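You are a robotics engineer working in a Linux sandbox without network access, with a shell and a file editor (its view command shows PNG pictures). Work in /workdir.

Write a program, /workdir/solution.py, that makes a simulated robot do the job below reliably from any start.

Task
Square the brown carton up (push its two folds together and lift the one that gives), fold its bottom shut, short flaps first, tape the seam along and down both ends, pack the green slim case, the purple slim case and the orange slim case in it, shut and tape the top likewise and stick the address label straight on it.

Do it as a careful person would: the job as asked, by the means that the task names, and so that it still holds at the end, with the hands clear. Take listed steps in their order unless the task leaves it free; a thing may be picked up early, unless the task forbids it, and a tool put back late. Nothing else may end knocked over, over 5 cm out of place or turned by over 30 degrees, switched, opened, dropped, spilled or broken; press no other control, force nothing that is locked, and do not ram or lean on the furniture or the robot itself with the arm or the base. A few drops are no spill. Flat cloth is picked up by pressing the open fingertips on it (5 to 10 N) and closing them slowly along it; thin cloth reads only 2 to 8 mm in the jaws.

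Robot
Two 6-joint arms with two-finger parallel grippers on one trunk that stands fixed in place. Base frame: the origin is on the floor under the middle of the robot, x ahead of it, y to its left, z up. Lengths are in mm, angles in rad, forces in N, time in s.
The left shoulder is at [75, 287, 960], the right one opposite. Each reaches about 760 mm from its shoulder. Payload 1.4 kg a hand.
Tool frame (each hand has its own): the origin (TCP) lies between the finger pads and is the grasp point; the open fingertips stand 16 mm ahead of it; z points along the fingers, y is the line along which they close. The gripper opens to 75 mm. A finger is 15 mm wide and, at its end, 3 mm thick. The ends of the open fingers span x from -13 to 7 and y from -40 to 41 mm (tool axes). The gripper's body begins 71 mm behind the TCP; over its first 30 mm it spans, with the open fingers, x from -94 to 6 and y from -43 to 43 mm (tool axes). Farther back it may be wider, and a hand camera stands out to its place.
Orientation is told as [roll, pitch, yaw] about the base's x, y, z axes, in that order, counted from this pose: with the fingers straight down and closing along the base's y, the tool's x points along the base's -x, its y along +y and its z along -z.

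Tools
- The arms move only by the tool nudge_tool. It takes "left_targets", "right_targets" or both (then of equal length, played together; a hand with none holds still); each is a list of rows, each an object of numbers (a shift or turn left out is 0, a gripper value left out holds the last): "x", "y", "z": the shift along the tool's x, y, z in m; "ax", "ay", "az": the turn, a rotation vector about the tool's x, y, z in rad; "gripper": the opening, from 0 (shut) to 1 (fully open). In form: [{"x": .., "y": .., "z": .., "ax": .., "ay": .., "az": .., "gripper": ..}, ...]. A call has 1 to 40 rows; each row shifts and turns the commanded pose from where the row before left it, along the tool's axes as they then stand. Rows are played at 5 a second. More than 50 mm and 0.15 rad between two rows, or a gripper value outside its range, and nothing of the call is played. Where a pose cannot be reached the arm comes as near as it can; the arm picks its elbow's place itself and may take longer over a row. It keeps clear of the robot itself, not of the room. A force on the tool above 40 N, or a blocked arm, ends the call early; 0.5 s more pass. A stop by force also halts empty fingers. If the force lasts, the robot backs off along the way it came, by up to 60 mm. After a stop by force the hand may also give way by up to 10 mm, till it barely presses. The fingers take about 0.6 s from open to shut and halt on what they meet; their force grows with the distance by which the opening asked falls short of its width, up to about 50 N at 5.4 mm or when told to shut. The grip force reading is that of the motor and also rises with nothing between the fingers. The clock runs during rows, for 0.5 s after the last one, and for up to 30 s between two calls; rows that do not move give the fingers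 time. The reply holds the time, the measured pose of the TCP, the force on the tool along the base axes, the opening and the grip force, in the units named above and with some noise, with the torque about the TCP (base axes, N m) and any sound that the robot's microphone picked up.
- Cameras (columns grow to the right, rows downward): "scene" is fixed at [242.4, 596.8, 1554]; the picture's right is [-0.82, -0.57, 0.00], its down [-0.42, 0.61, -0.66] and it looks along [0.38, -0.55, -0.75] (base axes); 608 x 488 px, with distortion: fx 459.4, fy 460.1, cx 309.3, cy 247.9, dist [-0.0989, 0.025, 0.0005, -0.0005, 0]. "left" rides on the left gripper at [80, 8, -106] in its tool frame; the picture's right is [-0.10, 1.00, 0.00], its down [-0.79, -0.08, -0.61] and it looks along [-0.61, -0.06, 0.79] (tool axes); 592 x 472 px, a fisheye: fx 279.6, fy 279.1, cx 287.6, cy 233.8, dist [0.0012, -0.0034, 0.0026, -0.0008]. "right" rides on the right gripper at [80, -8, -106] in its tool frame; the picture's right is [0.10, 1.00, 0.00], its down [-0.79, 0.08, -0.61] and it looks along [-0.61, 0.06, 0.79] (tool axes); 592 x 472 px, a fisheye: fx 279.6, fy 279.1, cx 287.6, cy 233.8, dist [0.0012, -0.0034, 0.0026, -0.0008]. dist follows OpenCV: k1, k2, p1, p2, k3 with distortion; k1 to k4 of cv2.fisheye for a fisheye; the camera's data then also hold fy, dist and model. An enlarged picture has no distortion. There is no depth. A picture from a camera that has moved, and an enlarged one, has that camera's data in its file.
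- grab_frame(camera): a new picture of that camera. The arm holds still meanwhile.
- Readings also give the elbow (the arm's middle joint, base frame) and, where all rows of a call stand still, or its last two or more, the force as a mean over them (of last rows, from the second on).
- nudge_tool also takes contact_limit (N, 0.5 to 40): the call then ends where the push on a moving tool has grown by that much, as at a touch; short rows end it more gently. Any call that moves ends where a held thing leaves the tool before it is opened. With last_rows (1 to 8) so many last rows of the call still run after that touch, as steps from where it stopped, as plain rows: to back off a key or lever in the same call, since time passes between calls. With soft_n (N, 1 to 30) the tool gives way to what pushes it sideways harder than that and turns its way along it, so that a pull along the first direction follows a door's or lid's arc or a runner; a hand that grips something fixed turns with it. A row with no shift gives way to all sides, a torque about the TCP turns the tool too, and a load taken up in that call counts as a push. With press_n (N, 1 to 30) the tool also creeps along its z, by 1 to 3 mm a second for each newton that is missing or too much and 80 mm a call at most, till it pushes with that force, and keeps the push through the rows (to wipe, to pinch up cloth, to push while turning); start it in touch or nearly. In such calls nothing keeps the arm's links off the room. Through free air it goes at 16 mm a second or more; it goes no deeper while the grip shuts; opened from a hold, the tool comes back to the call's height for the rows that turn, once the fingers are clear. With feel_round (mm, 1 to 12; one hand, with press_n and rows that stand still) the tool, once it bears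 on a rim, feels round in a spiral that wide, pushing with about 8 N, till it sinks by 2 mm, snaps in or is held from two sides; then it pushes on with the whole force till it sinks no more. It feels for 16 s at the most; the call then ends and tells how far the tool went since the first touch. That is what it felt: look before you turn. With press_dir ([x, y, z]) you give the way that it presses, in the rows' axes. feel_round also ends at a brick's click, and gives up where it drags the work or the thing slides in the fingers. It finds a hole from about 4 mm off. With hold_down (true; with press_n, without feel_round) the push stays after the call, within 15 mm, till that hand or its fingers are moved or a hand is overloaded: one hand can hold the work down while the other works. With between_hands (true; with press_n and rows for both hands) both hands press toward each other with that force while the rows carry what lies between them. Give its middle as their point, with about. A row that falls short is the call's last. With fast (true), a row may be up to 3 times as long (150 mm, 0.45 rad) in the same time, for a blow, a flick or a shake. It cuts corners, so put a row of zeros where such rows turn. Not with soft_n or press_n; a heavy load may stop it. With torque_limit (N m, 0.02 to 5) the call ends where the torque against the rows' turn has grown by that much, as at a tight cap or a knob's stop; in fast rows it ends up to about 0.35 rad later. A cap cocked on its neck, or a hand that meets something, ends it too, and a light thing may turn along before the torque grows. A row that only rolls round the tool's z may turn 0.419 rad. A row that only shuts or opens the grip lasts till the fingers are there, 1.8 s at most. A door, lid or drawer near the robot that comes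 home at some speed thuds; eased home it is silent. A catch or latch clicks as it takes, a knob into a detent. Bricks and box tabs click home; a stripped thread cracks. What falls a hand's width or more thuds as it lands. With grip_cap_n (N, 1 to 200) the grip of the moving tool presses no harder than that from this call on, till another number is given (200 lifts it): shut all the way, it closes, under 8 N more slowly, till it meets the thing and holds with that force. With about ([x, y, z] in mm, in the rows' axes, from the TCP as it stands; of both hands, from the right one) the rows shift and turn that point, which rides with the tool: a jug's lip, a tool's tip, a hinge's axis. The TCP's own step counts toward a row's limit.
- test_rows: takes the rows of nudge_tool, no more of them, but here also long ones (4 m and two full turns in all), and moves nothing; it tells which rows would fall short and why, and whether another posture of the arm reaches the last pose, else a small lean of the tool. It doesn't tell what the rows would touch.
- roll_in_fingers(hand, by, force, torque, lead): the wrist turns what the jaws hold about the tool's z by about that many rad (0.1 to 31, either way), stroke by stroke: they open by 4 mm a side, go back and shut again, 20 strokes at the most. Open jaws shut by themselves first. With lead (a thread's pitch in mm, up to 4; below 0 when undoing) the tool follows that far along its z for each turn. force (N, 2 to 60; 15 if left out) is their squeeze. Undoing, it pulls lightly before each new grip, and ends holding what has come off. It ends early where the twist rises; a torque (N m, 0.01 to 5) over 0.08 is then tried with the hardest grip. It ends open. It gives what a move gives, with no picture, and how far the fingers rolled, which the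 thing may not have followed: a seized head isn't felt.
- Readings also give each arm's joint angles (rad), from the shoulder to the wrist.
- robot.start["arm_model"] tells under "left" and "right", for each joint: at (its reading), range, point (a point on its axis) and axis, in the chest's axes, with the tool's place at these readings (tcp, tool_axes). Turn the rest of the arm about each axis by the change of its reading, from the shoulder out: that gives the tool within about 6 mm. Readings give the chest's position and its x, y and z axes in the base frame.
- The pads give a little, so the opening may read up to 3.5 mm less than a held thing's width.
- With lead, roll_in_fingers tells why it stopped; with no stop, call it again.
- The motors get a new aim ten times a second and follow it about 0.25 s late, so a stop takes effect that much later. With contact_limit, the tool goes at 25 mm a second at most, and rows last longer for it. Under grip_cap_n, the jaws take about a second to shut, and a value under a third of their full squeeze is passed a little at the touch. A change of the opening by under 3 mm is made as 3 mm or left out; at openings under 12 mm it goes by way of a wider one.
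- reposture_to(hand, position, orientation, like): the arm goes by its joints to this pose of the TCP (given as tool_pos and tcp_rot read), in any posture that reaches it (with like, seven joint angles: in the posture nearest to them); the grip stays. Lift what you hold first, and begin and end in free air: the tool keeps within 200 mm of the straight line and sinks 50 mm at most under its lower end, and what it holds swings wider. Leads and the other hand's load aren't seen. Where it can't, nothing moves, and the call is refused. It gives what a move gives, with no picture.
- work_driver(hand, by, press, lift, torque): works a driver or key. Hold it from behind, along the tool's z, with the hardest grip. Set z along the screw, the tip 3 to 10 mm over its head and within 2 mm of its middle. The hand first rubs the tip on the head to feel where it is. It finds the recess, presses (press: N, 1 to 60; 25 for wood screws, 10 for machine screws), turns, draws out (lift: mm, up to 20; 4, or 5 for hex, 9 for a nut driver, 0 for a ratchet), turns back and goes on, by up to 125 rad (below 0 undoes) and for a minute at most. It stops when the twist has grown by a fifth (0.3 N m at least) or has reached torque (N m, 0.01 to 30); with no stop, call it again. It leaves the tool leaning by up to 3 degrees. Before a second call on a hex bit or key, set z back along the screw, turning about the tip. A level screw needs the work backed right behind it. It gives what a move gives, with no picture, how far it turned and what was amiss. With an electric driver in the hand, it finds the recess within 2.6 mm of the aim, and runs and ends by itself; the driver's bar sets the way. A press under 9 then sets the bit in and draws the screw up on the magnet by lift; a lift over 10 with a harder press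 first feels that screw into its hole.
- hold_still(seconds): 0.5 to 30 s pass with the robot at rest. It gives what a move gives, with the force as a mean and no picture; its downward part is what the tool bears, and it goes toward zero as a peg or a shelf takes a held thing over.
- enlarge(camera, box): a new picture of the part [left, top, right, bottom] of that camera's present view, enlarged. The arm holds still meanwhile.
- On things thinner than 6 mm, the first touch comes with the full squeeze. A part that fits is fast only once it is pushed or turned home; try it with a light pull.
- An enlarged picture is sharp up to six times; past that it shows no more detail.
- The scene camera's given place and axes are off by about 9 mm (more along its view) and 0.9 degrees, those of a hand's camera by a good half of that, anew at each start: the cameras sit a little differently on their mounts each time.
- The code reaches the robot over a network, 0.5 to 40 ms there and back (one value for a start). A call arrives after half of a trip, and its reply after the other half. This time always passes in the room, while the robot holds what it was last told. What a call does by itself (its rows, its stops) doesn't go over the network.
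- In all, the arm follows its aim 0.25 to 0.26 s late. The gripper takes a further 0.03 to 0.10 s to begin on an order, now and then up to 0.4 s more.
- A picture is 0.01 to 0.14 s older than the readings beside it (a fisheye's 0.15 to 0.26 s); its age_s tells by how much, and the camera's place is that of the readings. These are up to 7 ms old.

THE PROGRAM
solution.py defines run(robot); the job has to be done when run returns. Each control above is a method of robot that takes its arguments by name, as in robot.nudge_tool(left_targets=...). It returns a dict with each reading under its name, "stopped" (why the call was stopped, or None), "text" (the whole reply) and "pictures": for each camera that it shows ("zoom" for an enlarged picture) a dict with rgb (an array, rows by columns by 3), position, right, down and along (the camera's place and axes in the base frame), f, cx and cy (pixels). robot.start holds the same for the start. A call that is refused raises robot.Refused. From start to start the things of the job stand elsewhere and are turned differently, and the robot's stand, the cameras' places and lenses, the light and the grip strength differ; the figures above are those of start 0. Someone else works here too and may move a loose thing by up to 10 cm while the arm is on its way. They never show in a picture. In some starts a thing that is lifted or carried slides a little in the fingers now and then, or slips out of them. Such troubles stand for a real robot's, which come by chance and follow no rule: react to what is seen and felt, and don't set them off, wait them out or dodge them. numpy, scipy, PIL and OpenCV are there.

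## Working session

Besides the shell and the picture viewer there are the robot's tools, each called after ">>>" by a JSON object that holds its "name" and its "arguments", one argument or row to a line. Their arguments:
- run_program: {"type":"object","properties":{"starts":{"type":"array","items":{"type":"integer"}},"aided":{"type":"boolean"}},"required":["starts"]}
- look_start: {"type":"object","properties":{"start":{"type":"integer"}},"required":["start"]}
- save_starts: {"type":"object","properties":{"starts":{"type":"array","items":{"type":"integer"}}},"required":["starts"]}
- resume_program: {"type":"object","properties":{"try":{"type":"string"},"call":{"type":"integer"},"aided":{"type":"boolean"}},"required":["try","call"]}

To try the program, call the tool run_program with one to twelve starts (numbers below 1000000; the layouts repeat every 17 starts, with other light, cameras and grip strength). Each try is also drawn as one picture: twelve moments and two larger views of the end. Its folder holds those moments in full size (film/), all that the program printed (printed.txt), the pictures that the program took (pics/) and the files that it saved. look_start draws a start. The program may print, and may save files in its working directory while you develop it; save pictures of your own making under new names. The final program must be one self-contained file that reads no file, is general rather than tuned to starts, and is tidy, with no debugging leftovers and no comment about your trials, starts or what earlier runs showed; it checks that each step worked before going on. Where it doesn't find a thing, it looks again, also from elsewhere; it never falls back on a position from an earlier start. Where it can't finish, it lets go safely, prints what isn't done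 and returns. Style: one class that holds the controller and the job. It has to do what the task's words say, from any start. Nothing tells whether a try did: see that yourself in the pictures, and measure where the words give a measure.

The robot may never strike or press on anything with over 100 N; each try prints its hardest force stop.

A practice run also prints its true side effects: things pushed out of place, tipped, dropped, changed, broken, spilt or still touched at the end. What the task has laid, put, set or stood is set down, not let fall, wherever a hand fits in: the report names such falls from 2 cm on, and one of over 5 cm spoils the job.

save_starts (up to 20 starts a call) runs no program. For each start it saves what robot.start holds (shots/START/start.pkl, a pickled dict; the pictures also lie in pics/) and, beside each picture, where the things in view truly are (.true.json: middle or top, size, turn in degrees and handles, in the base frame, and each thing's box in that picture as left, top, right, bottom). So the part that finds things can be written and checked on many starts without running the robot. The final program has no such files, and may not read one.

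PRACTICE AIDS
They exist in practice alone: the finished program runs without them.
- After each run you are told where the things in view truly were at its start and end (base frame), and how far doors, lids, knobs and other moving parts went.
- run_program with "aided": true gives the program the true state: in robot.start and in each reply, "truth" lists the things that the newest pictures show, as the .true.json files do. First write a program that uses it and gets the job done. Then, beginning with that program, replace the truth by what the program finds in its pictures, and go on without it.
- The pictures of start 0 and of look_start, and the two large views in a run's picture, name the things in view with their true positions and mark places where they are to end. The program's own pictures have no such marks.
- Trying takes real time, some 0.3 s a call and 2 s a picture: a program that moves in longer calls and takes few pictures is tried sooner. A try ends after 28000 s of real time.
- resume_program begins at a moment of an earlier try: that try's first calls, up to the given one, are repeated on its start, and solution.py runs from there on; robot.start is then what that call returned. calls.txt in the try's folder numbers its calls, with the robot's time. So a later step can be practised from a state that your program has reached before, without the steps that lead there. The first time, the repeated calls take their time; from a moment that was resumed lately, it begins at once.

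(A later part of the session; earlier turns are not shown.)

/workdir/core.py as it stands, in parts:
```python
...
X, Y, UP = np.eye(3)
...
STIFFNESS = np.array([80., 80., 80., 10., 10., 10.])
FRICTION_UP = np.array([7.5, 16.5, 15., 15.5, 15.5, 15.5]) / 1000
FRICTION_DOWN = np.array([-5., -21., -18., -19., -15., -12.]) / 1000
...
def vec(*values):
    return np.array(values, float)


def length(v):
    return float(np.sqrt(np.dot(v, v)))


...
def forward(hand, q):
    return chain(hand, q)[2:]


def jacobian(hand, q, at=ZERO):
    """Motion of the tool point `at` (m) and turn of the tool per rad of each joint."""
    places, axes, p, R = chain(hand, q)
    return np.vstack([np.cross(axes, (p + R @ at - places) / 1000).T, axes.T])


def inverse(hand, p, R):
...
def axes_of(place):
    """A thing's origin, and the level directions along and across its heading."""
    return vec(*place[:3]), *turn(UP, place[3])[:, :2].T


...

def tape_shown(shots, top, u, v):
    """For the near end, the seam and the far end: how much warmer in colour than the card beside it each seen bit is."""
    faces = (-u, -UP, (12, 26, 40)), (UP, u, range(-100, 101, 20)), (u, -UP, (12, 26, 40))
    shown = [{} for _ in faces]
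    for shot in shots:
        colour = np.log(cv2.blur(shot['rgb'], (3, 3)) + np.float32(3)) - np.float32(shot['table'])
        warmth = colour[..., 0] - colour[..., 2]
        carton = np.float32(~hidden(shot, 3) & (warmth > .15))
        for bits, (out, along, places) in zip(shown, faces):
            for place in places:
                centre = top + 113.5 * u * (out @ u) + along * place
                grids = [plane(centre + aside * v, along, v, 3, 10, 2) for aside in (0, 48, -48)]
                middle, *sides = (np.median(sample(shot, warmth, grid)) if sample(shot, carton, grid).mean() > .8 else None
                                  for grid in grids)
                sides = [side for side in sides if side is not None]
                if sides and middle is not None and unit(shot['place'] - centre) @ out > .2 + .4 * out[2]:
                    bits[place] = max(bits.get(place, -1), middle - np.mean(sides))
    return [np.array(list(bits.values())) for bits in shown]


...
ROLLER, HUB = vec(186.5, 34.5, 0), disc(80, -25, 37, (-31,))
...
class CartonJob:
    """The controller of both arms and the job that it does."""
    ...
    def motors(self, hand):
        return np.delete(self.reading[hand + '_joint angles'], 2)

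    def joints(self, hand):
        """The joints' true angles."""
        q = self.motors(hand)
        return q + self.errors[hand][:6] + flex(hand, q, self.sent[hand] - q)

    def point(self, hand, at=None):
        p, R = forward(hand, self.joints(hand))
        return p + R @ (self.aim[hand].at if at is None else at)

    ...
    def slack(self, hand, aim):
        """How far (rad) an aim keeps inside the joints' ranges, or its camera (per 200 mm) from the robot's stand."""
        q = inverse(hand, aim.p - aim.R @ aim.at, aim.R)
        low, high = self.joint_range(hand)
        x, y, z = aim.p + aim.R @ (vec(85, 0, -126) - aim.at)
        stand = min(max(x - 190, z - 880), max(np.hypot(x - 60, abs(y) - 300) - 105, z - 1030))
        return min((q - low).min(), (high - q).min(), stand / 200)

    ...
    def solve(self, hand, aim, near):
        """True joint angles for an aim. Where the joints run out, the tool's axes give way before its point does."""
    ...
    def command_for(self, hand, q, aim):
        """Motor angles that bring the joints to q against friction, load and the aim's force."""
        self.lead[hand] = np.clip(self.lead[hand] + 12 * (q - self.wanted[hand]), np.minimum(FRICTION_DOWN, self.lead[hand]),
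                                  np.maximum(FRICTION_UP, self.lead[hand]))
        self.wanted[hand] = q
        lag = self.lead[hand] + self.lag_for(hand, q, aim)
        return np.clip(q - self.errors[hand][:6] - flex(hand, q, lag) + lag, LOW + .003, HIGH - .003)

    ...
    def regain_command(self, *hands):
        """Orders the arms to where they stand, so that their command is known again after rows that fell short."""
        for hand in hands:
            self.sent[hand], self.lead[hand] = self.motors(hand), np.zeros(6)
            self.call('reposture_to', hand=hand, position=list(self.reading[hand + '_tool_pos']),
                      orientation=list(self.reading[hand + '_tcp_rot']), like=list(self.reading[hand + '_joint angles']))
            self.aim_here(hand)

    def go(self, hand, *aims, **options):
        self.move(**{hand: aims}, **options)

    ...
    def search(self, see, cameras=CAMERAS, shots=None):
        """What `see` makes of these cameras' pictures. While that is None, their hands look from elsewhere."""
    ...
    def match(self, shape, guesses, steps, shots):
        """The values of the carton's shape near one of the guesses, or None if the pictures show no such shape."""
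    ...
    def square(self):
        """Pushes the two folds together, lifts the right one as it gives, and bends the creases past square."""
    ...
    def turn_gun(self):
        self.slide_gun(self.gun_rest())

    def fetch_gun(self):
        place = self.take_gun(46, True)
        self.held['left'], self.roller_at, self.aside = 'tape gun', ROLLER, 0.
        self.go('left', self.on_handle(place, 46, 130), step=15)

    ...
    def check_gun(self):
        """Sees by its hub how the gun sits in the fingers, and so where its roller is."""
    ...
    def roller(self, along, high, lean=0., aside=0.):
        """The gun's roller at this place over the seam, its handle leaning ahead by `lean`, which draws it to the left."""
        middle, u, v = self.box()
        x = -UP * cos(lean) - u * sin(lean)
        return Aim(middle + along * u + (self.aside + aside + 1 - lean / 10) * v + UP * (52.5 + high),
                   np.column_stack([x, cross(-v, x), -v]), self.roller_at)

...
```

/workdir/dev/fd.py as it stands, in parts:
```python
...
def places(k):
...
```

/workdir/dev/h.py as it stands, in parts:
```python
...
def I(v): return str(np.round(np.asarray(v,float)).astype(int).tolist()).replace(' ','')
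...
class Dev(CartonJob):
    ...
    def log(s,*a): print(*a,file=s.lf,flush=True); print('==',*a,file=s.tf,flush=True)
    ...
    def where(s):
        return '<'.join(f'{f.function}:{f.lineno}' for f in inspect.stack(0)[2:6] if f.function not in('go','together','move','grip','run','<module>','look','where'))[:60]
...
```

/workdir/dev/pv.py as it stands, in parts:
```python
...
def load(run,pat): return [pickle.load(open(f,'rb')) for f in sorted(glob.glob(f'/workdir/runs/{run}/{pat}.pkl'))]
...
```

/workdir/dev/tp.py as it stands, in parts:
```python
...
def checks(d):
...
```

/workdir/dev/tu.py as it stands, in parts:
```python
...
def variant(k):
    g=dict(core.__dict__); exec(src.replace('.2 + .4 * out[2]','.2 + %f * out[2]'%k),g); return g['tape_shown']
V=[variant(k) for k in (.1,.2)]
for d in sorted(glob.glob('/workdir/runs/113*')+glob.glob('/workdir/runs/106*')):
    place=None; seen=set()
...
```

```bash
cd /workdir; cat > solution.py <<'E'
import sys; sys.path.insert(0,'/workdir/dev')
from h import *
def run(robot):
    def ex(s):
        s.turn_gun(); s.fetch_gun()
        s.places['carton']=vec(390,54,s.table+136.5,24,0,90,90,90,85)
        oc=s.call; D=[]
        def call(c,**k):
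            r=oc(c,**k)
            if c=='nudge_tool':
                p,R=forward('left',s.sent['left']); q=s.motors('left'); p2=forward('left',s.joints('left'))[0]
                D.append((s.sent['left'],q,s.reading['left_force'],s.reading['left_wrist_torque'],bool(r['stopped'])))
                if s.verb: s.log('true',I(p-p2),'%.0f'%length(p-p2),I(1000*(s.sent['left']-q)),I(s.reading['left_force']),'F%.1f'%length(vec(*s.reading['left_force'])),'miss',I(s.point('left')-s.aim['left'].p),'STOP' if r['stopped'] else '')
            return r
        s.call=call; s.verb=0
        s.go('left', s.roller(-110, 170, aside=110), by_joints=True); s.check_gun()
        pat=[None]
        ol=s.leg
        def fb(a): return [a]
        s.from_below=fb
        def leg(ends,step,swing,bj):
            yield from ol(ends,step,swing,bj)
            if pat[0] is not None:
                s.lead['left']=.7*np.where(pat[0]>0,FRICTION_UP,FRICTION_DOWN)*abs(pat[0])
                yield {'left':(s.command_for('left',s.wanted['left'],s.aim['left']),None)}
        s.leg=leg
        P=[(0,1,-1,1,0,0),(0,-1,1,1,0,0),(0,0,-1,1,0,0),(0,1,1,1,0,0),(0,0,0,0,0,0),(0,1.4,-1.4,1.4,0,0),(0,-1,-1,1,0,0),(1,1,-1,1,1,0),(-1,1,-1,1,-1,0)]
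        for p in P:
            s.log('>>>',p)
            for a,h in ((-165,150),(-165,120),(-160,120),(-160,135)):
                pat[0]=np.array(p); s.verb=1
                try: s.go('left',s.roller(a,h))
                except RuntimeError: s.verb=0; s.regain_command('left'); break
        pickle.dump(D,open('D.pk','wb'))
    go(robot,ex,('113_start46',139))
E
sed -i "s/s.places\['carton'\]=vec(390,54,s.table+136.5,24,0,90,90,90,85)/real=s.places['carton'].copy(); s.places['carton']=vec(390,54,s.table+136.5,24,0,90,90,90,85)/" solution.py; grep "CK 139" runs/113_start46/log.txt; python3 - <<'E'
import sys,glob,pickle
sys.path.insert(0,'/workdir')
from core import *
import core; sys.modules['core_used']=core
d=pickle.load(open('/workdir/runs/113_start46/ck139.pk','rb'))
class R: start=d['reading']
s=CartonJob(R); s.__dict__.update(d); print(s.places['carton'].round())
s.roller_at=ROLLER
s.places['carton']=vec(390,54,s.table+136.5,24,0,90,90,90,85)
for a,h in ((-165,150),(-160,120),(-150,-53)):
    aim=s.roller(a,h); print(aim.p.round(),inverse('left',aim.p-aim.R@aim.at,aim.R).round(2),s.slack('left',aim))
E
```

```text
CK 139 set_up TRUE [446,60,876,6] B l-0 r0 f-1 b-1 sq90 T l0 r1 f0 b1 t260
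[429.  73. 875.   8.   0.   0.   0. -11.   6.]
[ 239.  -12. 1077.] [ 1.14 -0.5   1.83  0.24  1.56  0.  ] 0.7437279736058849
[ 243.  -10. 1047.] [ 1.12 -0.55  1.98  0.13  1.53  0.  ] 0.6352913009990325
[253.  -6. 874.] [ 1.06 -0.57  2.69 -0.56  1.48  0.  ] 0.3269234666821519
```

```bash
cd /workdir; sed -i "s/for a,h in ((-165,150),(-165,120),(-160,120),(-160,135)):/for a,h in ((-165,-15),(-165,-53),(-158,-53),(-160,-40)):/; s/s.go('left', s.roller(-110, 170, aside=110), by_joints=True); s.check_gun()/s.go('left', s.roller(-140, 130, aside=130), by_joints=True); s.check_gun(); s.go('left', s.roller(-165, 100, aside=70))/" solution.py; cat solution.py | sed -n 14,22p
```

```text
            return r
        s.call=call; s.verb=0
        s.go('left', s.roller(-140, 130, aside=130), by_joints=True); s.check_gun(); s.go('left', s.roller(-165, 100, aside=70))
        pat=[None]
        ol=s.leg
        def fb(a): return [a]
        s.from_below=fb
        def leg(ends,step,swing,bj):
            yield from ol(ends,step,swing,bj)
```

>>> {"name": "resume_program", "arguments": {
  "try": "113_start46",
  "call": 139
}}

```text
start 46: the program ran to its end; ended at 345 s after 58 calls; force stops 0; side effects: parcel gun is still touched; parcel gun does not stay where it was left; picture: runs/114_start46/film.png
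truly, at the start (base frame, mm): brown carton middle [471.0, 208.0, 742.0], turned -73.0 degrees; green slim case middle [318.0, -255.0, 759.0], turned 87.0 degrees; brown carton inside top [428.0, 195.0, 828.0], turned -73.0 degrees; purple slim case middle [437.0, -316.0, 759.0], turned -121.0 degrees; orange slim case middle [492.0, -133.0, 759.0], turned 26.0 degrees; address label middle [651.0, -179.0, 815.0], turned -50.0 degrees; brown carton left bottom flap middle [378.0, 206.0, 749.0], turned to 0.0 degrees (shut 90.0, open 0.0); brown carton front bottom flap middle [381.0, 181.0, 742.0], turned to 0.0 degrees (shut 90.0, open 0.0); brown carton back bottom flap middle [431.0, 18.0, 752.0], turned to 0.0 degrees (shut 90.0, open 0.0); brown carton left wall middle [464.0, 232.0, 749.0], turned to 2.0 degrees (shut 90.0, open 0.0); brown carton right bottom flap middle [442.0, -5.0, 745.0], turned to -0.0 degrees (shut 90.0, open 0.0); brown carton back wall middle [520.0, 45.0, 752.0], turned to 178.0 degrees (shut 90.0, open 0.0); brown carton left top flap middle [550.0, 258.0, 749.0], turned to 0.0 degrees (shut 90.0, open 0.0); brown carton front top flap middle [561.0, 235.0, 742.0], turned to 0.0 degrees (shut 90.0, open 0.0); brown carton back top flap middle [610.0, 73.0, 752.0], turned to 0.0 degrees (shut 90.0, open 0.0)
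truly, at the end (base frame, mm): brown carton middle [436.0, 149.0, 876.0], turned -173.0 degrees; green slim case middle [318.0, -255.0, 759.0], turned 87.0 degrees; purple slim case middle [437.0, -316.0, 759.0], turned -121.0 degrees; orange slim case middle [492.0, -133.0, 759.0], turned 26.0 degrees; address label middle [651.0, -179.0, 815.0], turned -50.0 degrees; red tape gun middle [197.0, -18.0, 1009.0], turned 113.0 degrees; brown carton right bottom flap middle [335.0, 50.0, 966.0], turned to 0.1 degrees (shut 90.0, open 0.0); brown carton right wall middle [335.0, 50.0, 876.0], turned to 89.8 degrees (shut 90.0, open 0.0); brown carton back bottom flap middle [456.0, -25.0, 970.0], turned to -1.3 degrees (shut 90.0, open 0.0); brown carton front bottom flap middle [436.0, 149.0, 970.0], turned to -0.0 degrees (shut 90.0, open 0.0); brown carton back wall middle [456.0, -24.0, 876.0], turned to 90.2 degrees (shut 90.0, open 0.0); brown carton right top flap middle [336.0, 50.0, 787.0], turned to 1.1 degrees (shut 90.0, open 0.0); brown carton back top flap middle [456.0, -23.0, 783.0], turned to 1.2 degrees (shut 90.0, open 0.0); brown carton left bottom flap middle [557.0, 75.0, 966.0], turned to -0.1 degrees (shut 90.0, open 0.0); brown carton front top flap middle [436.0, 148.0, 783.0], turned to 0.5 degrees (shut 90.0, open 0.0); brown carton left wall middle [557.0, 75.0, 876.0], turned to 89.8 degrees (shut 90.0, open 0.0)
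truly, parts that move: brown carton left bottom flap turns from 90 (shut) to 0 (open) degrees: 0 at the start, -0.1 to 0.2 on the way, -0.1 at the end; brown carton front bottom flap turns from 90 (shut) to 0 (open) degrees: 0 at the start, -1.2 to 0.2 on the way, -0 at the end; brown carton back bottom flap turns from 90 (shut) to 0 (open) degrees: 0 at the start, -2.3 to 0 on the way, -1.3 at the end; brown carton left wall turns from 90 (shut) to 0 (open) degrees: 2 at the start, 2 to 133.4 on the way, 89.8 at the end; brown carton right bottom flap turns from 90 (shut) to 0 (open) degrees: -0 at the start, -0 to 0.1 on the way, 0.1 at the end; brown carton back wall turns from 90 (shut) to 0 (open) degrees: 178 at the start, 46.6 to 178 on the way, 90.2 at the end; brown carton left top flap turns from 90 (shut) to 0 (open) degrees: 0 at the start, 0 to 0.1 on the way, 0.1 at the end; brown carton front top flap turns from 90 (shut) to 0 (open) degrees: 0 at the start, -0.2 to 0.5 on the way, 0.5 at the end
```

```bash
cd /workdir; grep -v "#[0-9]*>>" runs/114*/log.txt | cut -c1-120; python3 - <<'E'
import sys,glob,pickle
sys.path.insert(0,'/workdir')
from core import *
np.set_printoptions(precision=2,suppress=True,linewidth=200)
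D=[d for d in pickle.load(open('/workdir/runs/114_start46/D.pk','rb')) if not d[4]]
for lam in (0,.01,.03,.1,.2,.3,.5,1,3):
  o=[]
  for mu in (0,.01,.03,.1):
    E=[]
    for sent,q,F,T,st in D:
        J=jacobian('left',q); tau=STIFFNESS*(sent-q)
        w=-np.linalg.solve(J@J.T+np.diag([mu**2]*3+[lam**2]*3)+1e-12*np.eye(6),J@tau); E.append(w[:3]-F)
    o.append(np.sqrt(np.mean(np.square(E),0)))
  print(lam,*o)
E
```

```text
>>> (0, 1, -1, 1, 0, 0)
true [-10,-9,94] 95 [4,-17,-23,-160,-1,-13] [0,0,-3] F3.3 miss [-10,16,-20] STOP
>>> (0, -1, 1, 1, 0, 0)
true [-8,-6,97] 97 [-2,-32,-14,-169,-3,-1] [1,0,-2] F2.1 miss [-12,21,-25] STOP
>>> (0, 0, -1, 1, 0, 0)
true [-10,-11,104] 105 [4,-14,-42,-164,2,12] [1,1,-2] F2.0 miss [-7,24,-24] STOP
>>> (0, 1, 1, 1, 0, 0)
true [-8,-11,93] 94 [0,-13,-26,-158,-5,-2] [0,0,-2] F1.7 miss [-12,23,-30] STOP
>>> (0, 0, 0, 0, 0, 0)
true [-7,-9,97] 98 [-2,-9,-38,-153,0,10] [0,0,-2] F2.0 miss [-8,19,-22] STOP
>>> (0, 1.4, -1.4, 1.4, 0, 0)
true [-9,-9,90] 91 [2,-7,-52,-103,4,13] [-2,4,-8] F8.9 miss [-2,11,-16] 
true [-6,-12,96] 97 [-2,-13,-29,-162,0,5] [-1,1,-1] F1.4 miss [-10,19,-22] STOP
>>> (0, -1, -1, 1, 0, 0)
true [-10,-5,109] 109 [0,-36,-54,-130,2,17] [0,-1,-2] F1.7 miss [-5,18,-24] STOP
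>>> (1, 1, -1, 1, 1, 0)
true [-7,-11,107] 108 [6,-15,-53,-153,11,-4] [1,0,-1] F1.4 miss [-13,22,-32] STOP
>>> (-1, 1, -1, 1, -1, 0)
true [-8,-12,107] 108 [-3,-13,-54,-153,-14,6] [-1,1,-3] F2.8 miss [-10,24,-32] STOP
0 [ 9.62 10.48  3.85] [ 9.19 10.07  3.82] [6.71 7.7  3.55] [0.96 2.13 1.35]
0.01 [ 9.61 10.46  3.85] [ 9.18 10.06  3.82] [6.7  7.69 3.55] [0.96 2.13 1.35]
0.03 [ 9.5  10.36  3.83] [9.08 9.96 3.8 ] [6.64 7.64 3.53] [0.96 2.13 1.35]
0.1 [8.41 9.35 3.66] [8.08 9.04 3.63] [6.08 7.13 3.37] [0.95 2.13 1.29]
0.2 [6.19 7.31 3.17] [6.01 7.13 3.15] [4.81 5.99 2.92] [0.93 2.11 1.16]
0.3 [4.43 5.74 2.57] [4.33 5.64 2.54] [3.66 5.   2.36] [0.89 2.09 1.03]
0.5 [2.61 4.3  1.57] [2.57 4.26 1.56] [2.32 3.98 1.46] [0.82 2.07 0.98]
1 [1.55 3.77 1.14] [1.54 3.75 1.14] [1.45 3.57 1.15] [0.74 2.07 1.41]
3 [1.35 3.77 1.65] [1.34 3.75 1.66] [1.27 3.57 1.67] [0.73 2.1  1.88]
```

```bash
cd /workdir; cat > solution.py <<'E'
import sys; sys.path.insert(0,'/workdir/dev')
from h import *
def run(robot):
    def ex(s):
        s.turn_gun(); s.fetch_gun()
        s.places['carton']=vec(390,54,s.table+136.5,24,0,90,90,90,85)
        oc=s.call; D=[]; out=[]
        def call(c,**k):
            r=oc(c,**k)
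            if c=='nudge_tool':
                p,R=forward('left',s.sent['left']); q=s.motors('left'); p2=forward('left',s.joints('left'))[0]
                D.append((s.sent['left'],q,s.reading['left_force'],s.reading['left_wrist_torque'],bool(r['stopped'])))
                out.append('STOP' if r['stopped'] else '%.0f/%.1f'%(length(p-p2),length(vec(*s.reading['left_force']))))
            return r
        s.call=call
        s.go('left', s.roller(-140, 130, aside=130), by_joints=True); s.check_gun(); s.go('left', s.roller(-165, 100, aside=70))
        s.from_below=lambda a:[a]
        ol=s.leg; pat=[None,0]
        def leg(ends,step,swing,bj):
            for row in ol(ends,step,swing,bj): yield row
            for _ in range(pat[1]): yield row
            if pat[0] is not None:
                s.lead['left']=np.where(pat[0]>0,FRICTION_UP,FRICTION_DOWN)*abs(pat[0])
                yield {'left':(s.command_for('left',s.wanted['left'],s.aim['left']),None)}
        s.leg=leg
        low=vec(0,1,1,1,0,0)
        for a,b in ((low,(0,1,1,-1.5,0,0)),(low,(0,1,-1.5,1,0,0)),(low,(0,-1.5,1,1,0,0)),(low,(0,-1,-1,-1,0,0)),((0,1.3,-1.3,1,0,0),(0,0,-.5,-1,0,0)),((0,-1,-1.3,1,0,0),(0,0,0,-1,0,0)),(low*1.3,low*.3)):
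            a,b=vec(*a),vec(*b); del out[:]
            try:
                pat[:]=a,3; s.go('left',s.roller(-160,-53)); miss=s.point('left')-s.aim['left'].p; out.append(I(miss)+I(1000*(s.sent['left']-s.motors('left'))))
                for t in np.linspace(.1,1,10):
                    pat[:]=a+t*(b-a),0; s.go('left',s.roller(-160,-53))
            except RuntimeError: s.regain_command('left')
            s.log('>>>',a,b,*out)
            pat[:]=low,3
            try: s.go('left',s.roller(-165,10))
            except RuntimeError: s.regain_command('left'); s.log('stop on way')
        pickle.dump(D,open('D.pk','wb'))
    go(robot,ex,('113_start46',139))
E
```

```text
(no output)
```

>>> {"name": "resume_program", "arguments": {
  "try": "113_start46",
  "call": 139
}}

```text
start 46: the program ran to its end; ended at 312 s after 35 calls; force stops 0; side effects: parcel gun is still touched; parcel gun does not stay where it was left; picture: runs/115_start46/film.png
truly, at the start (base frame, mm): brown carton middle [471.0, 208.0, 742.0], turned -73.0 degrees; green slim case middle [318.0, -255.0, 759.0], turned 87.0 degrees; brown carton inside top [428.0, 195.0, 828.0], turned -73.0 degrees; purple slim case middle [437.0, -316.0, 759.0], turned -121.0 degrees; orange slim case middle [492.0, -133.0, 759.0], turned 26.0 degrees; address label middle [651.0, -179.0, 815.0], turned -50.0 degrees; brown carton left bottom flap middle [378.0, 206.0, 749.0], turned to 0.0 degrees (shut 90.0, open 0.0); brown carton front bottom flap middle [381.0, 181.0, 742.0], turned to 0.0 degrees (shut 90.0, open 0.0); brown carton back bottom flap middle [431.0, 18.0, 752.0], turned to 0.0 degrees (shut 90.0, open 0.0); brown carton left wall middle [464.0, 232.0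, 749.0], turned to 2.0 degrees (shut 90.0, open 0.0); brown carton right bottom flap middle [442.0, -5.0, 745.0], turned to -0.0 degrees (shut 90.0, open 0.0); brown carton back wall middle [520.0, 45.0, 752.0], turned to 178.0 degrees (shut 90.0, open 0.0); brown carton left top flap middle [550.0, 258.0, 749.0], turned to 0.0 degrees (shut 90.0, open 0.0); brown carton front top flap middle [561.0, 235.0, 742.0], turned to 0.0 degrees (shut 90.0, open 0.0); brown carton back top flap middle [610.0, 73.0, 752.0], turned to 0.0 degrees (shut 90.0, open 0.0)
truly, at the end (base frame, mm): brown carton middle [436.0, 148.0, 876.0], turned -173.0 degrees; green slim case middle [318.0, -255.0, 759.0], turned 87.0 degrees; purple slim case middle [437.0, -316.0, 759.0], turned -121.0 degrees; orange slim case middle [492.0, -133.0, 759.0], turned 26.0 degrees; address label middle [651.0, -179.0, 815.0], turned -50.0 degrees; red tape gun middle [169.0, 38.0, 1142.0], turned 132.0 degrees; brown carton right bottom flap middle [335.0, 49.0, 966.0], turned to 0.1 degrees (shut 90.0, open 0.0); brown carton back bottom flap middle [456.0, -26.0, 970.0], turned to -1.3 degrees (shut 90.0, open 0.0); brown carton right wall middle [335.0, 49.0, 876.0], turned to 89.8 degrees (shut 90.0, open 0.0); brown carton back wall middle [456.0, -25.0, 876.0], turned to 90.2 degrees (shut 90.0, open 0.0); brown carton front bottom flap middle [436.0, 148.0, 970.0], turned to 0.0 degrees (shut 90.0, open 0.0); brown carton back top flap middle [456.0, -24.0, 783.0], turned to 1.0 degrees (shut 90.0, open 0.0); brown carton right top flap middle [336.0, 49.0, 787.0], turned to 1.1 degrees (shut 90.0, open 0.0); brown carton left bottom flap middle [557.0, 74.0, 966.0], turned to -0.1 degrees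 (shut 90.0, open 0.0)
truly, parts that move: brown carton left bottom flap turns from 90 (shut) to 0 (open) degrees: 0 at the start, -0.1 to 0 on the way, -0.1 at the end; brown carton front bottom flap turns from 90 (shut) to 0 (open) degrees: 0 at the start, -0.6 to 0 on the way, 0 at the end; brown carton back bottom flap turns from 90 (shut) to 0 (open) degrees: 0 at the start, -1.4 to 0 on the way, -1.3 at the end; brown carton left wall turns from 90 (shut) to 0 (open) degrees: 2 at the start, 2 to 89.8 on the way, 89.8 at the end; brown carton right bottom flap turns from 90 (shut) to 0 (open) degrees: -0 at the start, -0 to 0.1 on the way, 0.1 at the end; brown carton back wall turns from 90 (shut) to 0 (open) degrees: 178 at the start, 90.2 to 178 on the way, 90.2 at the end; brown carton left top flap turns from 90 (shut) to 0 (open) degrees: 0 at the start, 0 to 0.1 on the way, 0.1 at the end; brown carton front top flap turns from 90 (shut) to 0 (open) degrees: 0 at the start, 0 to 0 on the way, 0 at the end
EXC RuntimeError('the arms were stopped: stopped in row 5 (left hand): the arm was blocked; the commanded pose is now the measured one')
```

```bash
cd /workdir; grep -v "#[0-9]*>>" runs/115*/log.txt | cut -c1-220
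```

```text
EXC RuntimeError('the arms were stopped: stopped in row 5 (left hand): the arm was blocked; the commanded pose is now the measured one') ['ex:16', 'go:721', 'move:36', 'move:697']
```

```bash
cd /workdir; sed -i "s/s.check_gun(); s.go('left', s.roller(-165, 100, aside=70))/s.check_gun()/; s/        low=vec(0,1,1,1,0,0)/        low=vec(0,1,1,1,0,0); pat[:]=low,3\n        try: s.go('left', s.roller(-165, 100, aside=70))\n        except RuntimeError: s.regain_command('left')\n        s.log(*out)/" solution.py; sed -n 14,30p solution.py
```

```text
            return r
        s.call=call
        s.go('left', s.roller(-140, 130, aside=130), by_joints=True); s.check_gun()
        s.from_below=lambda a:[a]
        ol=s.leg; pat=[None,0]
        def leg(ends,step,swing,bj):
            for row in ol(ends,step,swing,bj): yield row
            for _ in range(pat[1]): yield row
            if pat[0] is not None:
                s.lead['left']=np.where(pat[0]>0,FRICTION_UP,FRICTION_DOWN)*abs(pat[0])
                yield {'left':(s.command_for('left',s.wanted['left'],s.aim['left']),None)}
        s.leg=leg
        low=vec(0,1,1,1,0,0); pat[:]=low,3
        try: s.go('left', s.roller(-165, 100, aside=70))
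        except RuntimeError: s.regain_command('left')
        s.log(*out)
        for a,b in ((low,(0,1,1,-1.5,0,0)),(low,(0,1,-1.5,1,0,0)),(low,(0,-1.5,1,1,0,0)),(low,(0,-1,-1,-1,0,0)),((0,1.3,-1.3,1,0,0),(0,0,-.5,-1,0,0)),((0,-1,-1.3,1,0,0),(0,0,0,-1,0,0)),(low*1.3,low*.3)):
```

>>> {"name": "resume_program", "arguments": {
  "try": "113_start46",
  "call": 139
}}

```text
start 46: the program ran to its end; ended at 381 s after 79 calls; force stops 0; side effects: parcel gun is still touched; picture: runs/116_start46/film.png
truly, at the start (base frame, mm): brown carton middle [471.0, 208.0, 742.0], turned -73.0 degrees; green slim case middle [318.0, -255.0, 759.0], turned 87.0 degrees; brown carton inside top [428.0, 195.0, 828.0], turned -73.0 degrees; purple slim case middle [437.0, -316.0, 759.0], turned -121.0 degrees; orange slim case middle [492.0, -133.0, 759.0], turned 26.0 degrees; address label middle [651.0, -179.0, 815.0], turned -50.0 degrees; brown carton left bottom flap middle [378.0, 206.0, 749.0], turned to 0.0 degrees (shut 90.0, open 0.0); brown carton front bottom flap middle [381.0, 181.0, 742.0], turned to 0.0 degrees (shut 90.0, open 0.0); brown carton back bottom flap middle [431.0, 18.0, 752.0], turned to 0.0 degrees (shut 90.0, open 0.0); brown carton left wall middle [464.0, 232.0, 749.0], turned to 2.0 degrees (shut 90.0, open 0.0); brown carton right bottom flap middle [442.0, -5.0, 745.0], turned to -0.0 degrees (shut 90.0, open 0.0); brown carton back wall middle [520.0, 45.0, 752.0], turned to 178.0 degrees (shut 90.0, open 0.0); brown carton left top flap middle [550.0, 258.0, 749.0], turned to 0.0 degrees (shut 90.0, open 0.0); brown carton front top flap middle [561.0, 235.0, 742.0], turned to 0.0 degrees (shut 90.0, open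 0.0); brown carton back top flap middle [610.0, 73.0, 752.0], turned to 0.0 degrees (shut 90.0, open 0.0)
truly, at the end (base frame, mm): brown carton middle [436.0, 149.0, 876.0], turned -173.0 degrees; green slim case middle [318.0, -255.0, 759.0], turned 87.0 degrees; purple slim case middle [437.0, -316.0, 759.0], turned -121.0 degrees; orange slim case middle [492.0, -133.0, 759.0], turned 26.0 degrees; address label middle [651.0, -179.0, 815.0], turned -50.0 degrees; red tape gun middle [203.0, -31.0, 1069.0], turned 97.0 degrees; brown carton right bottom flap middle [335.0, 50.0, 966.0], turned to 0.1 degrees (shut 90.0, open 0.0); brown carton right wall middle [335.0, 50.0, 876.0], turned to 89.8 degrees (shut 90.0, open 0.0); brown carton back bottom flap middle [456.0, -24.0, 970.0], turned to -1.3 degrees (shut 90.0, open 0.0); brown carton front bottom flap middle [436.0, 149.0, 970.0], turned to -0.0 degrees (shut 90.0, open 0.0); brown carton back wall middle [456.0, -23.0, 876.0], turned to 90.2 degrees (shut 90.0, open 0.0); brown carton right top flap middle [336.0, 51.0, 787.0], turned to 1.1 degrees (shut 90.0, open 0.0); brown carton left bottom flap middle [557.0, 76.0, 966.0], turned to -0.1 degrees (shut 90.0, open 0.0); brown carton back top flap middle [455.0, -22.0, 783.0], turned to 1.2 degrees (shut 90.0, open 0.0); brown carton left wall middle [557.0, 76.0, 876.0], turned to 89.8 degrees (shut 90.0, open 0.0); brown carton front top flap middle [436.0, 149.0, 783.0], turned to 0.5 degrees (shut 90.0, open 0.0)
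truly, parts that move: brown carton left bottom flap turns from 90 (shut) to 0 (open) degrees: 0 at the start, -0.1 to 0 on the way, -0.1 at the end; brown carton front bottom flap turns from 90 (shut) to 0 (open) degrees: 0 at the start, -0.6 to 0 on the way, -0 at the end; brown carton back bottom flap turns from 90 (shut) to 0 (open) degrees: 0 at the start, -1.4 to 0 on the way, -1.3 at the end; brown carton left wall turns from 90 (shut) to 0 (open) degrees: 2 at the start, 2 to 89.8 on the way, 89.8 at the end; brown carton right bottom flap turns from 90 (shut) to 0 (open) degrees: -0 at the start, -0 to 0.1 on the way, 0.1 at the end; brown carton back wall turns from 90 (shut) to 0 (open) degrees: 178 at the start, 90.2 to 178 on the way, 90.2 at the end; brown carton left top flap turns from 90 (shut) to 0 (open) degrees: 0 at the start, 0 to 0.1 on the way, 0.1 at the end; brown carton front top flap turns from 90 (shut) to 0 (open) degrees: 0 at the start, 0 to 0.5 on the way, 0.5 at the end
```

```bash
cd /workdir; grep -v "#[0-9]*>>" runs/116*/log.txt | cut -c1-220
```

```text
70/9.2 STOP
>>> [0. 1. 1. 1. 0. 0.] [ 0.   1.   1.  -1.5  0.   0. ] 64/3.1 [0,5,-6][13,-6,-8,-85,17,6] 66/2.4 67/2.3 STOP
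>>> [0. 1. 1. 1. 0. 0.] [ 0.   1.  -1.5  1.   0.   0. ] 63/1.2 [-1,3,-5][-3,-8,-3,-88,0,15] STOP
stop on way
>>> [0. 1. 1. 1. 0. 0.] [ 0.  -1.5  1.   1.   0.   0. ] 64/1.7 [-3,3,-6][0,-6,-9,-83,3,3] 65/2.6 67/3.6 STOP
stop on way
>>> [0. 1. 1. 1. 0. 0.] [ 0. -1. -1. -1.  0.  0.] 67/3.7 [0,4,-9][0,-15,-11,-79,5,17] 70/3.8 STOP
stop on way
>>> [ 0.   1.3 -1.3  1.   0.   0. ] [ 0.   0.  -0.5 -1.   0.   0. ] 84/7.5 [0,4,-8][2,-12,-46,-81,7,13] 84/6.5 85/7.4 STOP
>>> [ 0.  -1.  -1.3  1.   0.   0. ] [ 0.  0.  0. -1.  0.  0.] STOP
>>> [0.  1.3 1.3 1.3 0.  0. ] [0.  0.3 0.3 0.3 0.  0. ] 62/2.1 [-3,4,-10][2,-10,-7,-76,3,-1] 65/2.4 67/2.9 68/2.6 70/3.1 STOP
```

```bash
cd /workdir
python3 - <<'E'
import re,glob
for d in sorted(glob.glob('runs/113*')):
    L=open(d+'/trace.txt').read().split('\n'); o=''
    for i,l in enumerate(L):
        if ' tape_near_end:' in l and 'e[' in l and 'settle' not in l and 'touch' not in l and 'roll:' not in l: o+=' e'+re.search(r' e(\[.*?\])',l)[1]
        if l.startswith('    gun') and o and o.count('gun')<1: o+=' gun'+re.search(r'\[.*?\]',l)[0].replace('  ',' ')
        m=re.match(r'\s+roll \[(.*?)\] \[(.*?)\] \[.*?\] \[(.*?)\] ?(T\[.*?\])?',l)
        if m and o and o.count('|')<6: o+=' |'+m[1]+' F'+m[2]+' '+'R'*m[3].count('rip')+(m[4] or '')
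        if l.startswith('-- tape_seam') or 'ERR' in l:
            if o: print(d[-2:],o)
            o=''
E
grep -h "^ *#[0-9]*>> heard" runs/113_start34/trace.txt | head -5
```

```text
34  e[-6,2,-9] gun[1.2 0. 2.1] e[-8,5,-8] |-120,4,-57 F1,1,1 T[-129,8,-54] |-118,3,-40 F1,3,2 RT[-128,8,-37] |-116,5,-19 F2,-1,0 RT[-127,9,-16] |-116,2,-15 F1,-2,-1 T[-128,7,-11] |-92,7,12 F0,-2,-4  |-87,-2,13 F0,0,-8 R
34  e[-7,3,-7] gun[1.2 0. 5.3] e[-8,7,-12] |-120,5,-55 F2,-3,-2 RT[-126,7,-55] |-119,6,-38 F3,-5,-4 RT[-127,7,-37] |-118,6,-23 F1,1,2 T[-128,8,-22] |-117,3,-16 F1,0,1 T[-127,5,-15] |-91,2,18 F0,-1,-4  |-92,2,14 F0,3,-6 R
36  e[-6,2,-7] gun[-2.  0.  2.7] e[-9,6,-7] |-124,4,-53 F2,-3,-3 T[-129,15,-52] |-122,3,-39 F2,2,2 T[-127,16,-37] |-121,1,-13 F2,-2,-1 T[-127,16,-12] |-121,2,-17 F1,-1,-1 T[-128,15,-16] |-122,5,-56 F2,-4,-3 T[-127,17,-54] |-122,10,-53 F2,-1,-1 T[-126,24,-50]
36  e[-9,2,-11] gun[-0.2 0.  2.4] e[-7,8,-8] |-125,5,-56 F2,-2,-1 T[-127,18,-54] |-123,3,-37 F2,-1,0 T[-128,16,-36] |-123,3,-18 F2,0,0 T[-126,15,-16] |-123,3,-18 F2,0,0 T[-128,15,-18] |-125,2,-52 F2,-2,-2 T[-127,12,-50] |-124,9,-49 F2,-2,-2 T[-126,21,-48]
39  e[-6,0,-9] gun[2. 0. 0.] e[-8,7,-9] |-122,2,-54 F2,-1,0 T[-127,-5,-53] |-120,4,-37 F2,-1,-1 RT[-127,-1,-37] |-119,4,-19 F2,-1,0 RT[-128,0,-20] |-120,2,-15 F1,-1,0 T[-127,-1,-15] |-93,1,21 F1,-2,-4  |-96,7,15 F1,-4,-10 R
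39  e[-9,1,-7] gun[0.8 0. 0.7] e[-5,2,-3] |-121,1,-51 F2,-4,-4 RT[-126,-3,-52] |-120,4,-37 F2,-3,-2 RRRT[-128,-1,-38] |-120,3,-18 F2,-2,-2 RT[-127,1,-19] |-119,0,-13 F1,-2,-1 T[-129,-3,-14] |-87,0,21 F0,0,-3  |-92,6,18 F0,-4,-11 R
40  e[-6,1,-10] gun[0.1 0. 4.3] e[-6,7,-8] |-124,4,-54 F2,-3,-2 T[-128,2,-53] |-123,5,-39 F2,-2,-1 RT[-128,5,-38] |-122,6,-21 F2,-1,0 T[-128,5,-20] |-121,5,-20 F1,-1,0 T[-126,5,-18] |-89,4,15 F0,0,-3  |-89,1,18 F0,-1,-10 R
41  e[-6,0,-8] gun[1.2 0. 2.4] e[-9,7,-6] |-120,4,-56 F1,1,1 T[-128,3,-55] |-120,4,-41 F1,3,2 RT[-127,1,-40] |-119,5,-22 F1,1,1 RT[-128,2,-22] |-118,3,-18 F0,3,2 T[-128,0,-17] |-92,8,12 F0,-1,-4 R |-92,1,14 F1,-2,-10 
41  e[-7,3,-5] gun[0.5 0. 0.8] e[0,-5,6] |-119,2,-51 F3,-6,-5 RT[-127,6,-52] |-119,6,-39 F3,-4,-3 RRRT[-128,9,-39] |-119,5,-16 F4,-11,-8 RT[-128,10,-17] |-118,1,-10 F3,-13,-10 T[-130,7,-12] |-88,1,20 F1,-3,-3  |-90,5,15 F1,-3,-9 R
43  e[-8,1,-9] gun[-0.6 0.  2.7] e[-4,10,-7] |-119,3,-54 F2,-1,-1 T[-126,3,-54] |-118,4,-40 F2,0,1 RT[-128,5,-41] |-118,5,-22 F2,1,1 RT[-127,6,-22] |-116,3,-16 F1,1,1 T[-125,5,-18] |-88,2,21 F0,-3,-4  |-90,8,14 F0,-5,-10 
43  e[-8,3,-7] gun[2.1 0. 1.8] e[1,-2,3] |-120,0,-52 F2,1,1 RT[-129,8,-56] |-117,5,-38 F2,-3,-3 RT[-127,12,-41] |-117,4,-21 F2,1,2 RT[-128,12,-23] |-116,3,-15 F1,-2,-1 T[-128,9,-17] |-92,-1,23 F0,0,-2  |-94,5,18 F0,0,-9 
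44  e[-8,1,-12] gun[-0.8 0.  1.6] e[-5,6,-5] |-127,3,-54 F2,-2,-1 T[-126,14,-52] |-124,4,-40 F2,1,1 T[-126,14,-38] |-124,2,-18 F2,1,1 T[-128,12,-17] |-124,3,-18 F2,0,0 T[-128,15,-17] |-125,2,-52 F2,-3,-2 T[-127,11,-50] |-125,10,-51 F2,-2,-2 T[-128,21,-50]
44  e[-7,3,-7] gun[-0.2 0.  2.4] e[2,-3,6] |-125,4,-54 F3,-6,-5 T[-127,11,-52] |-125,4,-38 F2,-1,-1 T[-129,15,-37] |-125,4,-20 F2,0,0 T[-128,15,-19] |-124,4,-18 F2,-1,-1 T[-129,12,-17] |-124,-1,-50 F2,-3,-2 T[-129,7,-49] |-125,9,-52 F2,0,0 RT[-128,21,-51]
46  e[-4,0,-7] gun[-4.2 0.  4. ] e[0,0,0]
46  e[-3,2,-9] gun[-8.2 0.  2.6] e[0,0,0]
49  e[-7,2,-10] gun[2. 0. 2.1] e[-8,7,-8] |-126,4,-55 F2,-1,0 T[-128,6,-55] |-124,2,-36 F2,1,1 RT[-127,4,-37] |-124,2,-17 F2,0,0 RT[-129,5,-17] |-122,2,-16 F1,1,1 T[-129,5,-17] |-91,4,24 F0,-4,-5  |-93,5,17 F0,-3,-8 R
50  e[-4,2,-11] gun[-0.5 0.  3. ] e[-5,8,-10] |-120,4,-56 F2,-1,0 T[-128,8,-57] |-121,7,-38 F3,-4,-3 RT[-129,9,-39] |-121,3,-20 F2,1,1 RT[-128,7,-22] |-119,3,-17 F1,1,1 T[-128,8,-19] |-92,6,16 F0,-1,-4 R |-88,-5,18 F-1,3,-7 
50  e[-8,1,-5] gun[-0.2 0.  2.1] e[-9,10,-11] |-125,6,-53 F3,-8,-6 RT[-126,14,-56] |-123,4,-36 F3,-6,-4 RT[-128,13,-37] |-122,3,-15 F3,-6,-4 RT[-127,14,-17] |-122,2,-14 F1,-6,-4 T[-128,13,-16] |-93,7,16 F0,2,-3  |-93,-3,18 F0,3,-8 R
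  #321>> heard: rip
  #323>> heard: rip
  #335>> heard: rip
  #336>> heard: rip
  #337>> heard: rip
```

```bash
cd /workdir; dev/R 113_start36 T | cut -c1-1500; dev/R 113_start44 T | cut -c1-1200; grep "follow#29[0-9]\|follow#40[0-9]" runs/113_start36/trace.txt | cut -c1-150
```

```text
--- 113_start36
 -124,4,-53[-129,15,-52] -122,3,-39[-127,16,-37] -121,1,-13[-127,16,-12] -121,2,-17[-128,15,-16] -122,5,-56[-127,17,-54] -122,10,-53[-126,24,-50] -122,12,-37[-128,25,-36] -122,11,-15[-128,24,-14] -121,11,-18[-127,25,-16] -122,13,-56[-129,25,-55] -123,-4,-58[-129,8,-57] -122,-5,-38R[-128,7,-37] -121,-7,-17R[-129,6,-15] -121,-8,-15[-128,6,-15] | -92,2,11 -89,-6,11 -90,-11,10 -75,-11,9 == ERR #342 the tape did not take ['tape
 -125,5,-56[-127,18,-54] -123,3,-37[-128,16,-36] -123,3,-18[-126,15,-16] -123,3,-18[-128,15,-18] -125,2,-52[-127,12,-50] -124,9,-49[-126,21,-48] -124,14,-38[-127,26,-36] -123,12,-18[-128,24,-17] -122,12,-18[-128,24,-17] -124,9,-51[-128,23,-51] -124,-4,-60[-127,8,-59] -123,-8,-37R[-128,7,-37] -121,-8,-16R[-126,8,-15] -121,-7,-17[-127,8,-17] | -90,-2,11 -86,-8,13R -86,-11,13 -75,-9,12R -63,-7,12R -42,-9,12R -21,-10,12R 2,-7,12R 21,-7,12 53,-7,12 45,-4,10RS -17,-8,10 -11,0,12RS 8,-3,11R 25,0,13 36,2,11 42,6,11 41,6,11 -9,2,10 3,-17,12R 5,-18,12 13,-20,13R 35,-16,11R 42,-13,12R 51,-11,12 75,-12,13R | 88,-17,12[86,-5,14] 90,-18,13[88,-6,13] 93,-18,13R[92,-8,12] 103,-17,13[100,-8,13] 105,-18,13[101,-7,13] 140,-18,-33[138,-7,-30] 123,-31,-41R[124,-14,-33] 123,-32,-34[125,-15,-29] 121,-33,-33[124,-17,-28] 120,-34,-38[124,-17,-35] 120,-34,-43R[125,-16,-40] 115,-34,-77[124,-18,-75] 119,-30,-62S[125,-14,-60] 121,-30,-52[130,-15,-52] | -- check_tape True
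--- 113_start44
 -127,3,-54[-126,14,-52] -124,4,-40[-126,14,-38] -124,2,-18[-128,12,-17] -124,3,-18[-128,15,-17] -125,2,-52[-127,11,-50] -125,10,-51[-128,21,-50] -125,14,-39[-126,25,-38] -125,13,-20[-126,23,-18] -124,12,-19[-126,23,-18] -124,9,-48[-127,20,-47] -125,-3,-58[-127,9,-57] -124,-6,-38R[-128,7,-37] -124,-5,-22R[-127,8,-20] -123,-7,-14[-129,4,-13] | -92,0,14 -89,-7,15R -78,-14,16R -62,-10,17R -56,-9,16 -35,-7,16R -15,-7,16R 6,-9,15R 26,-8,15R 45,-7,14R 48,-6,12 68,-6,12R 82,-10,12R[81,-3,14] | 91,-12,12R[90,-6,13] 95,-13,11[95,-6,14] 102,-12,11[101,-2,12] 111,-12,11[104,-2,12] 118,-13,10[107,-5,13] 124,-13,9[109,-6,12] 129,-14,10[109,-5,13] 134,-15,9[111,-5,12] 138,-14,8[111,-6,13] 106,-22,-42R[120,-8,-37] 108,-22,-31[119,-7,-24] 107,-24,-29[118,-9,-23] 105,-24,-37[118,-9,-32] 104,-22,-59R[118,-8,-53] 102,-19,-75[118,-8,-71] 103,-19,-67S[117,-6,-63] 107,-20,-56[123,-7,-54] | -- check_tape True
 | | -125,4,-54[-127,11,-52] -125,4,-38[-129,15,-37] -125,4,-20[-128,15,-19] -124,4,-18[-129,12,-17] -124,-1,-50[-129,7,-49] -125,9,-52R[-128,21,-51] -125,13,-38[-127,23,-37] -124,13,-19[-128,24,-18] -123,12,-17[-126,23,-17] -123,9,-52[-126,20,-51] -125,-5,-55RS[-127,5,-54] -125,-4,-38RS[-129,5,-37] -124,-5,-19R[-126,4,-19] -123,-7,-15[-126,5,-14] | -88,-10,21 -90,0,14R -82,-11,13R -67,-12,15R -58,-9,14 -36,-10,15R -16,-8,14R 5,-8,14R 24,-8,14R 50,-8,13R 52,-5,11 58,-2,11R 74,-5,11R | 89,-11,11[90,-1,12] 95,-13,11R[95,-3,13] 117,-13,7[122,-4,3] 135,-8,-39[131,0,-34] 129,-23,-44R[124,-9,-36] 130,-25,-30[124,-8,-22] 128,-24,-29[124,-7,-21] 127,-23,-35[124,-8,-30] 126,-21,-59RS[125,-4,-54] 125,-18,-77[125,-3,-73] 125,-19,-67S[125,-4,-63] 129,-21,-56[129,-6,-54] | -- check_tape True
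```

```bash
cd /workdir; python3 - <<'E'
import re,glob,numpy as np
A=[]
for d in sorted(glob.glob('runs/113*')+glob.glob('runs/106*')+glob.glob('runs/103*')):
    L=open(d+'/trace.txt').read().split('\n'); g={0:[],1:[],2:[]}; ph=0; first={}
    for i,l in enumerate(L):
        m=re.match(r'\s+roll \[(.*?)\] \[(.*?)\] \[.*?\] \[(.*?)\] ?T(\[.*?\])',l)
        if m:
            p=eval(m[1]); T=eval(m[4]); k=0 if p[0]<0 else 1 if p[2]>0 else 2
            g[k].append((T[1]-p[1],T[1],p[1]))
        if l.startswith('-- tape_far_end'):
            if all(g.values()):
                row=[np.median(np.array(g[k])[:,0]) for k in g]+[np.median(np.array(g[k])[:3,1]) for k in g]+[np.median(np.array(g[k])[:3,2]) for k in g]; A.append(row); print(d[5:8],d[-2:],*['%3d'%x for x in row],end=' | ' if len(A)%3 else '\n')
            g={0:[],1:[],2:[]}
A=np.array(A); print('\nT-m near,top,far; T; m',A.mean(0).round(1),A.std(0).round(1))
E
```

```text
103 11  -2  -1  13  10  -6   2   7  -4 -11 | 103 14   0   3  13   5   2  -1   5  -3 -13 | 103 17  -5   2  13   1  -1  -1   6  -3 -14
103 17  -2   6  11   6   3   1   8  -4 -12 | 103 17  -2   5  10   4   1  -1   6  -4 -12 | 103 17   0   6  12   3   2   0   4  -5 -14
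103 17  -5   7  12   2   3  -2   6  -4 -14 | 103 19  -7   7  12   2   7  -1   8   0 -12 | 103 t6  -4   6   9   2   2  -2   7  -3 -11
103 t6  -1   7  18   6   5   3   8  -3 -13 | 103 t9  -1   3  13   3  -3   1   5  -5 -12 | 103 t9  -4  -1  13  -1  -7  -2   5  -6 -12
103 t9 -12  -5  12  -5 -10  -2   7  -6 -14 | 103 t9  -4   2   8  -2  -2  -5   2  -4 -13 | 106 35   0   4  12  -1  -1  -4  -2  -6 -14
106 35   1   6  12   4   0  -3   3  -6 -13 | 106 37   1   7  10   3   1   0   2  -6 -11 | 106 37   1   6  17   5   3   3   5  -3 -14
106 38   0   6  16   3   1   2   3  -5 -13 | 106 38  -3   1   7  -1  -1  -8   2  -2 -14 | 106 41  -4   5  15  -2  -2   2   4  -7 -13
106 41   6  13  17   9  -4  -7   3 -17 -23 | 106 45  -7   0  12  -5  -5  -1   3  -4 -14 | 106 45   0   3  15   4   2   0   4  -2 -15
106 47   3   4  15   5   0   3   2  -3 -12 | 106 47   4   7  16   6   5   1   1  -2 -14 | 106 48   0   6   8   2   1  -7   2  -5 -14
106 48   2   9  16   6   8   2   4  -2 -14 | 113 34   4   5  15   8   2   4   4  -4 -13 | 113 34   2   6  12   7   6   0   6  -3 -12
113 36  13  11  16  16  -6 -14   3 -18 -31 | 113 39  -4   6  11  -1  -1  -2   4  -7 -14 | 113 39  -3   1  12  -1  -4  -1   3  -6 -13
113 40   0   2  12   5  -4  -2   5  -6 -14 | 113 41  -3   1   8   2  -2  -6   4  -8 -13 | 113 41   4   5  14   9  -1   0   5  -6 -14
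113 43   1   5   5   5   2  -7   4  -3 -13 | 113 43   7   9  13  12   4   0   4  -3 -15 | 113 44  11   8  14  14  -6  -8   3 -12 -22
113 44  10  10  15  15  -3  -8   4 -13 -23 | 113 49   2  -1   9   5  -3  -4   2  -2 -14 | 113 50   4   0  10   8  -5  -4   4  -6 -13
113 50  10   9  17  14   3   3   4  -6 -14 | 
T-m near,top,far; T; m [  0.3   4.7  12.6   4.5  -0.3  -1.8   4.2  -5.3 -14.3] [5.2 3.6 3.  5.  4.  3.8 2.  3.6 3.7]
```

```bash
cd /workdir; cat > dev/tu2.py <<'E'
import sys,glob,pickle,re,inspect
sys.path[:0]=['/workdir','/workdir/dev']
import core
from core import *
from tp import checks
np.set_printoptions(precision=2,suppress=True,linewidth=220)
src=inspect.getsource(tape_shown)
def variant(k):
    g=dict(core.__dict__); exec(src.replace('.2 + .4 * out[2]','.2 + %f * out[2]'%k),g); return g['tape_shown']
V=[variant(k) for k in (.1,.4)]
k=0
for d in sorted(glob.glob('/workdir/runs/113*')+glob.glob('/workdir/runs/106*')+glob.glob('/workdir/runs/103*')):
    for n,place,shots,res in checks(d):
        m,u,v=axes_of(place); o=[f(shots,m+52.5*UP,u,v) for f in V]; k+=1
        print(d.split('/')[-1].replace('start',''),res[0],*['%2d %4.2f'%(len(b),b.min() if len(b) else 9) for b in (o[0][1],o[1][1])],'w%.2f'%min(np.r_[o[0][0],o[0][2],9]),end=' | ' if k%3 else '\n')
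E
python3 dev/tu2.py
```

```text
103_11 T  5 0.41  0 9.00 w0.27 | 103_14 T 11 0.35  0 9.00 w0.20 | 103_17 T  8 0.20  7 0.65 w0.28
103_17 F  8 0.14  7 0.67 w0.24 | 103_17 F  8 0.13  7 0.67 w0.22 | 103_17 F  8 0.11  7 0.66 w0.24
103_17 F  8 0.06  7 0.67 w0.22 | 103_17 F  8 0.10  7 0.67 w0.22 | 103_17 F  8 0.15  7 0.67 w0.24
103_17 F  8 0.00  7 0.67 w0.25 | 103_19 T  4 0.19  0 9.00 w0.33 | 103_6 T 11 0.59 11 0.59 w0.25
103_6 T 11 0.59 11 0.59 w0.22 | 103_9 F 11 0.62  0 9.00 w0.29 | 103_9 F 11 0.62  0 9.00 w0.30
103_9 F 11 0.62  0 9.00 w0.29 | 103_9 F 11 0.26  0 9.00 w0.30 | 103_9 F 11 0.62  0 9.00 w0.30
103_9 T 11 0.62  0 9.00 w0.30 | 103_9 T 11 0.26 10 0.65 w0.26 | 106_35 T  8 0.57  0 9.00 w0.25
106_35 T  9 0.54  0 9.00 w0.12 | 106_37 T 11 0.63 11 0.63 w0.30 | 106_37 T 11 0.61 11 0.61 w0.25
106_38 T 11 0.69 11 0.69 w0.26 | 106_38 T 11 0.69 11 0.69 w0.25 | 106_41 T 11 0.50 10 0.67 w0.19
106_41 T  4 0.46  1 0.74 w0.11 | 106_45 T  6 0.24  1 0.63 w0.25 | 106_45 T  6 0.28  1 0.61 w0.23
106_47 T 11 0.65 11 0.65 w0.23 | 106_47 T 11 0.66 11 0.66 w0.22 | 106_48 T 11 0.62  1 0.62 w0.20
106_48 T 11 0.65  1 0.62 w0.22 | 113_34 T  3 0.13  0 9.00 w0.25 | 113_34 T 11 0.45  1 0.63 w0.22
113_36 T  4 0.42  1 0.64 w0.29 | 113_39 T  5 0.37  0 9.00 w0.26 | 113_39 T 11 0.46  0 9.00 w0.26
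113_40 T  4 0.29  1 0.59 w0.28 | 113_41 T  4 0.50  0 9.00 w0.17 | 113_41 T 11 0.49  1 0.64 w0.18
113_43 T  5 0.10  0 9.00 w0.30 | 113_43 T 11 0.47  1 0.61 w0.26 | 113_44 T  4 0.16  1 0.64 w0.32
113_44 T 11 0.53  1 0.63 w0.28 | 113_49 T  5 0.28  1 0.65 w0.44 | 113_50 T  5 0.18  0 9.00 w0.26
113_50 T 11 0.33  1 0.61 w0.23 | 
```

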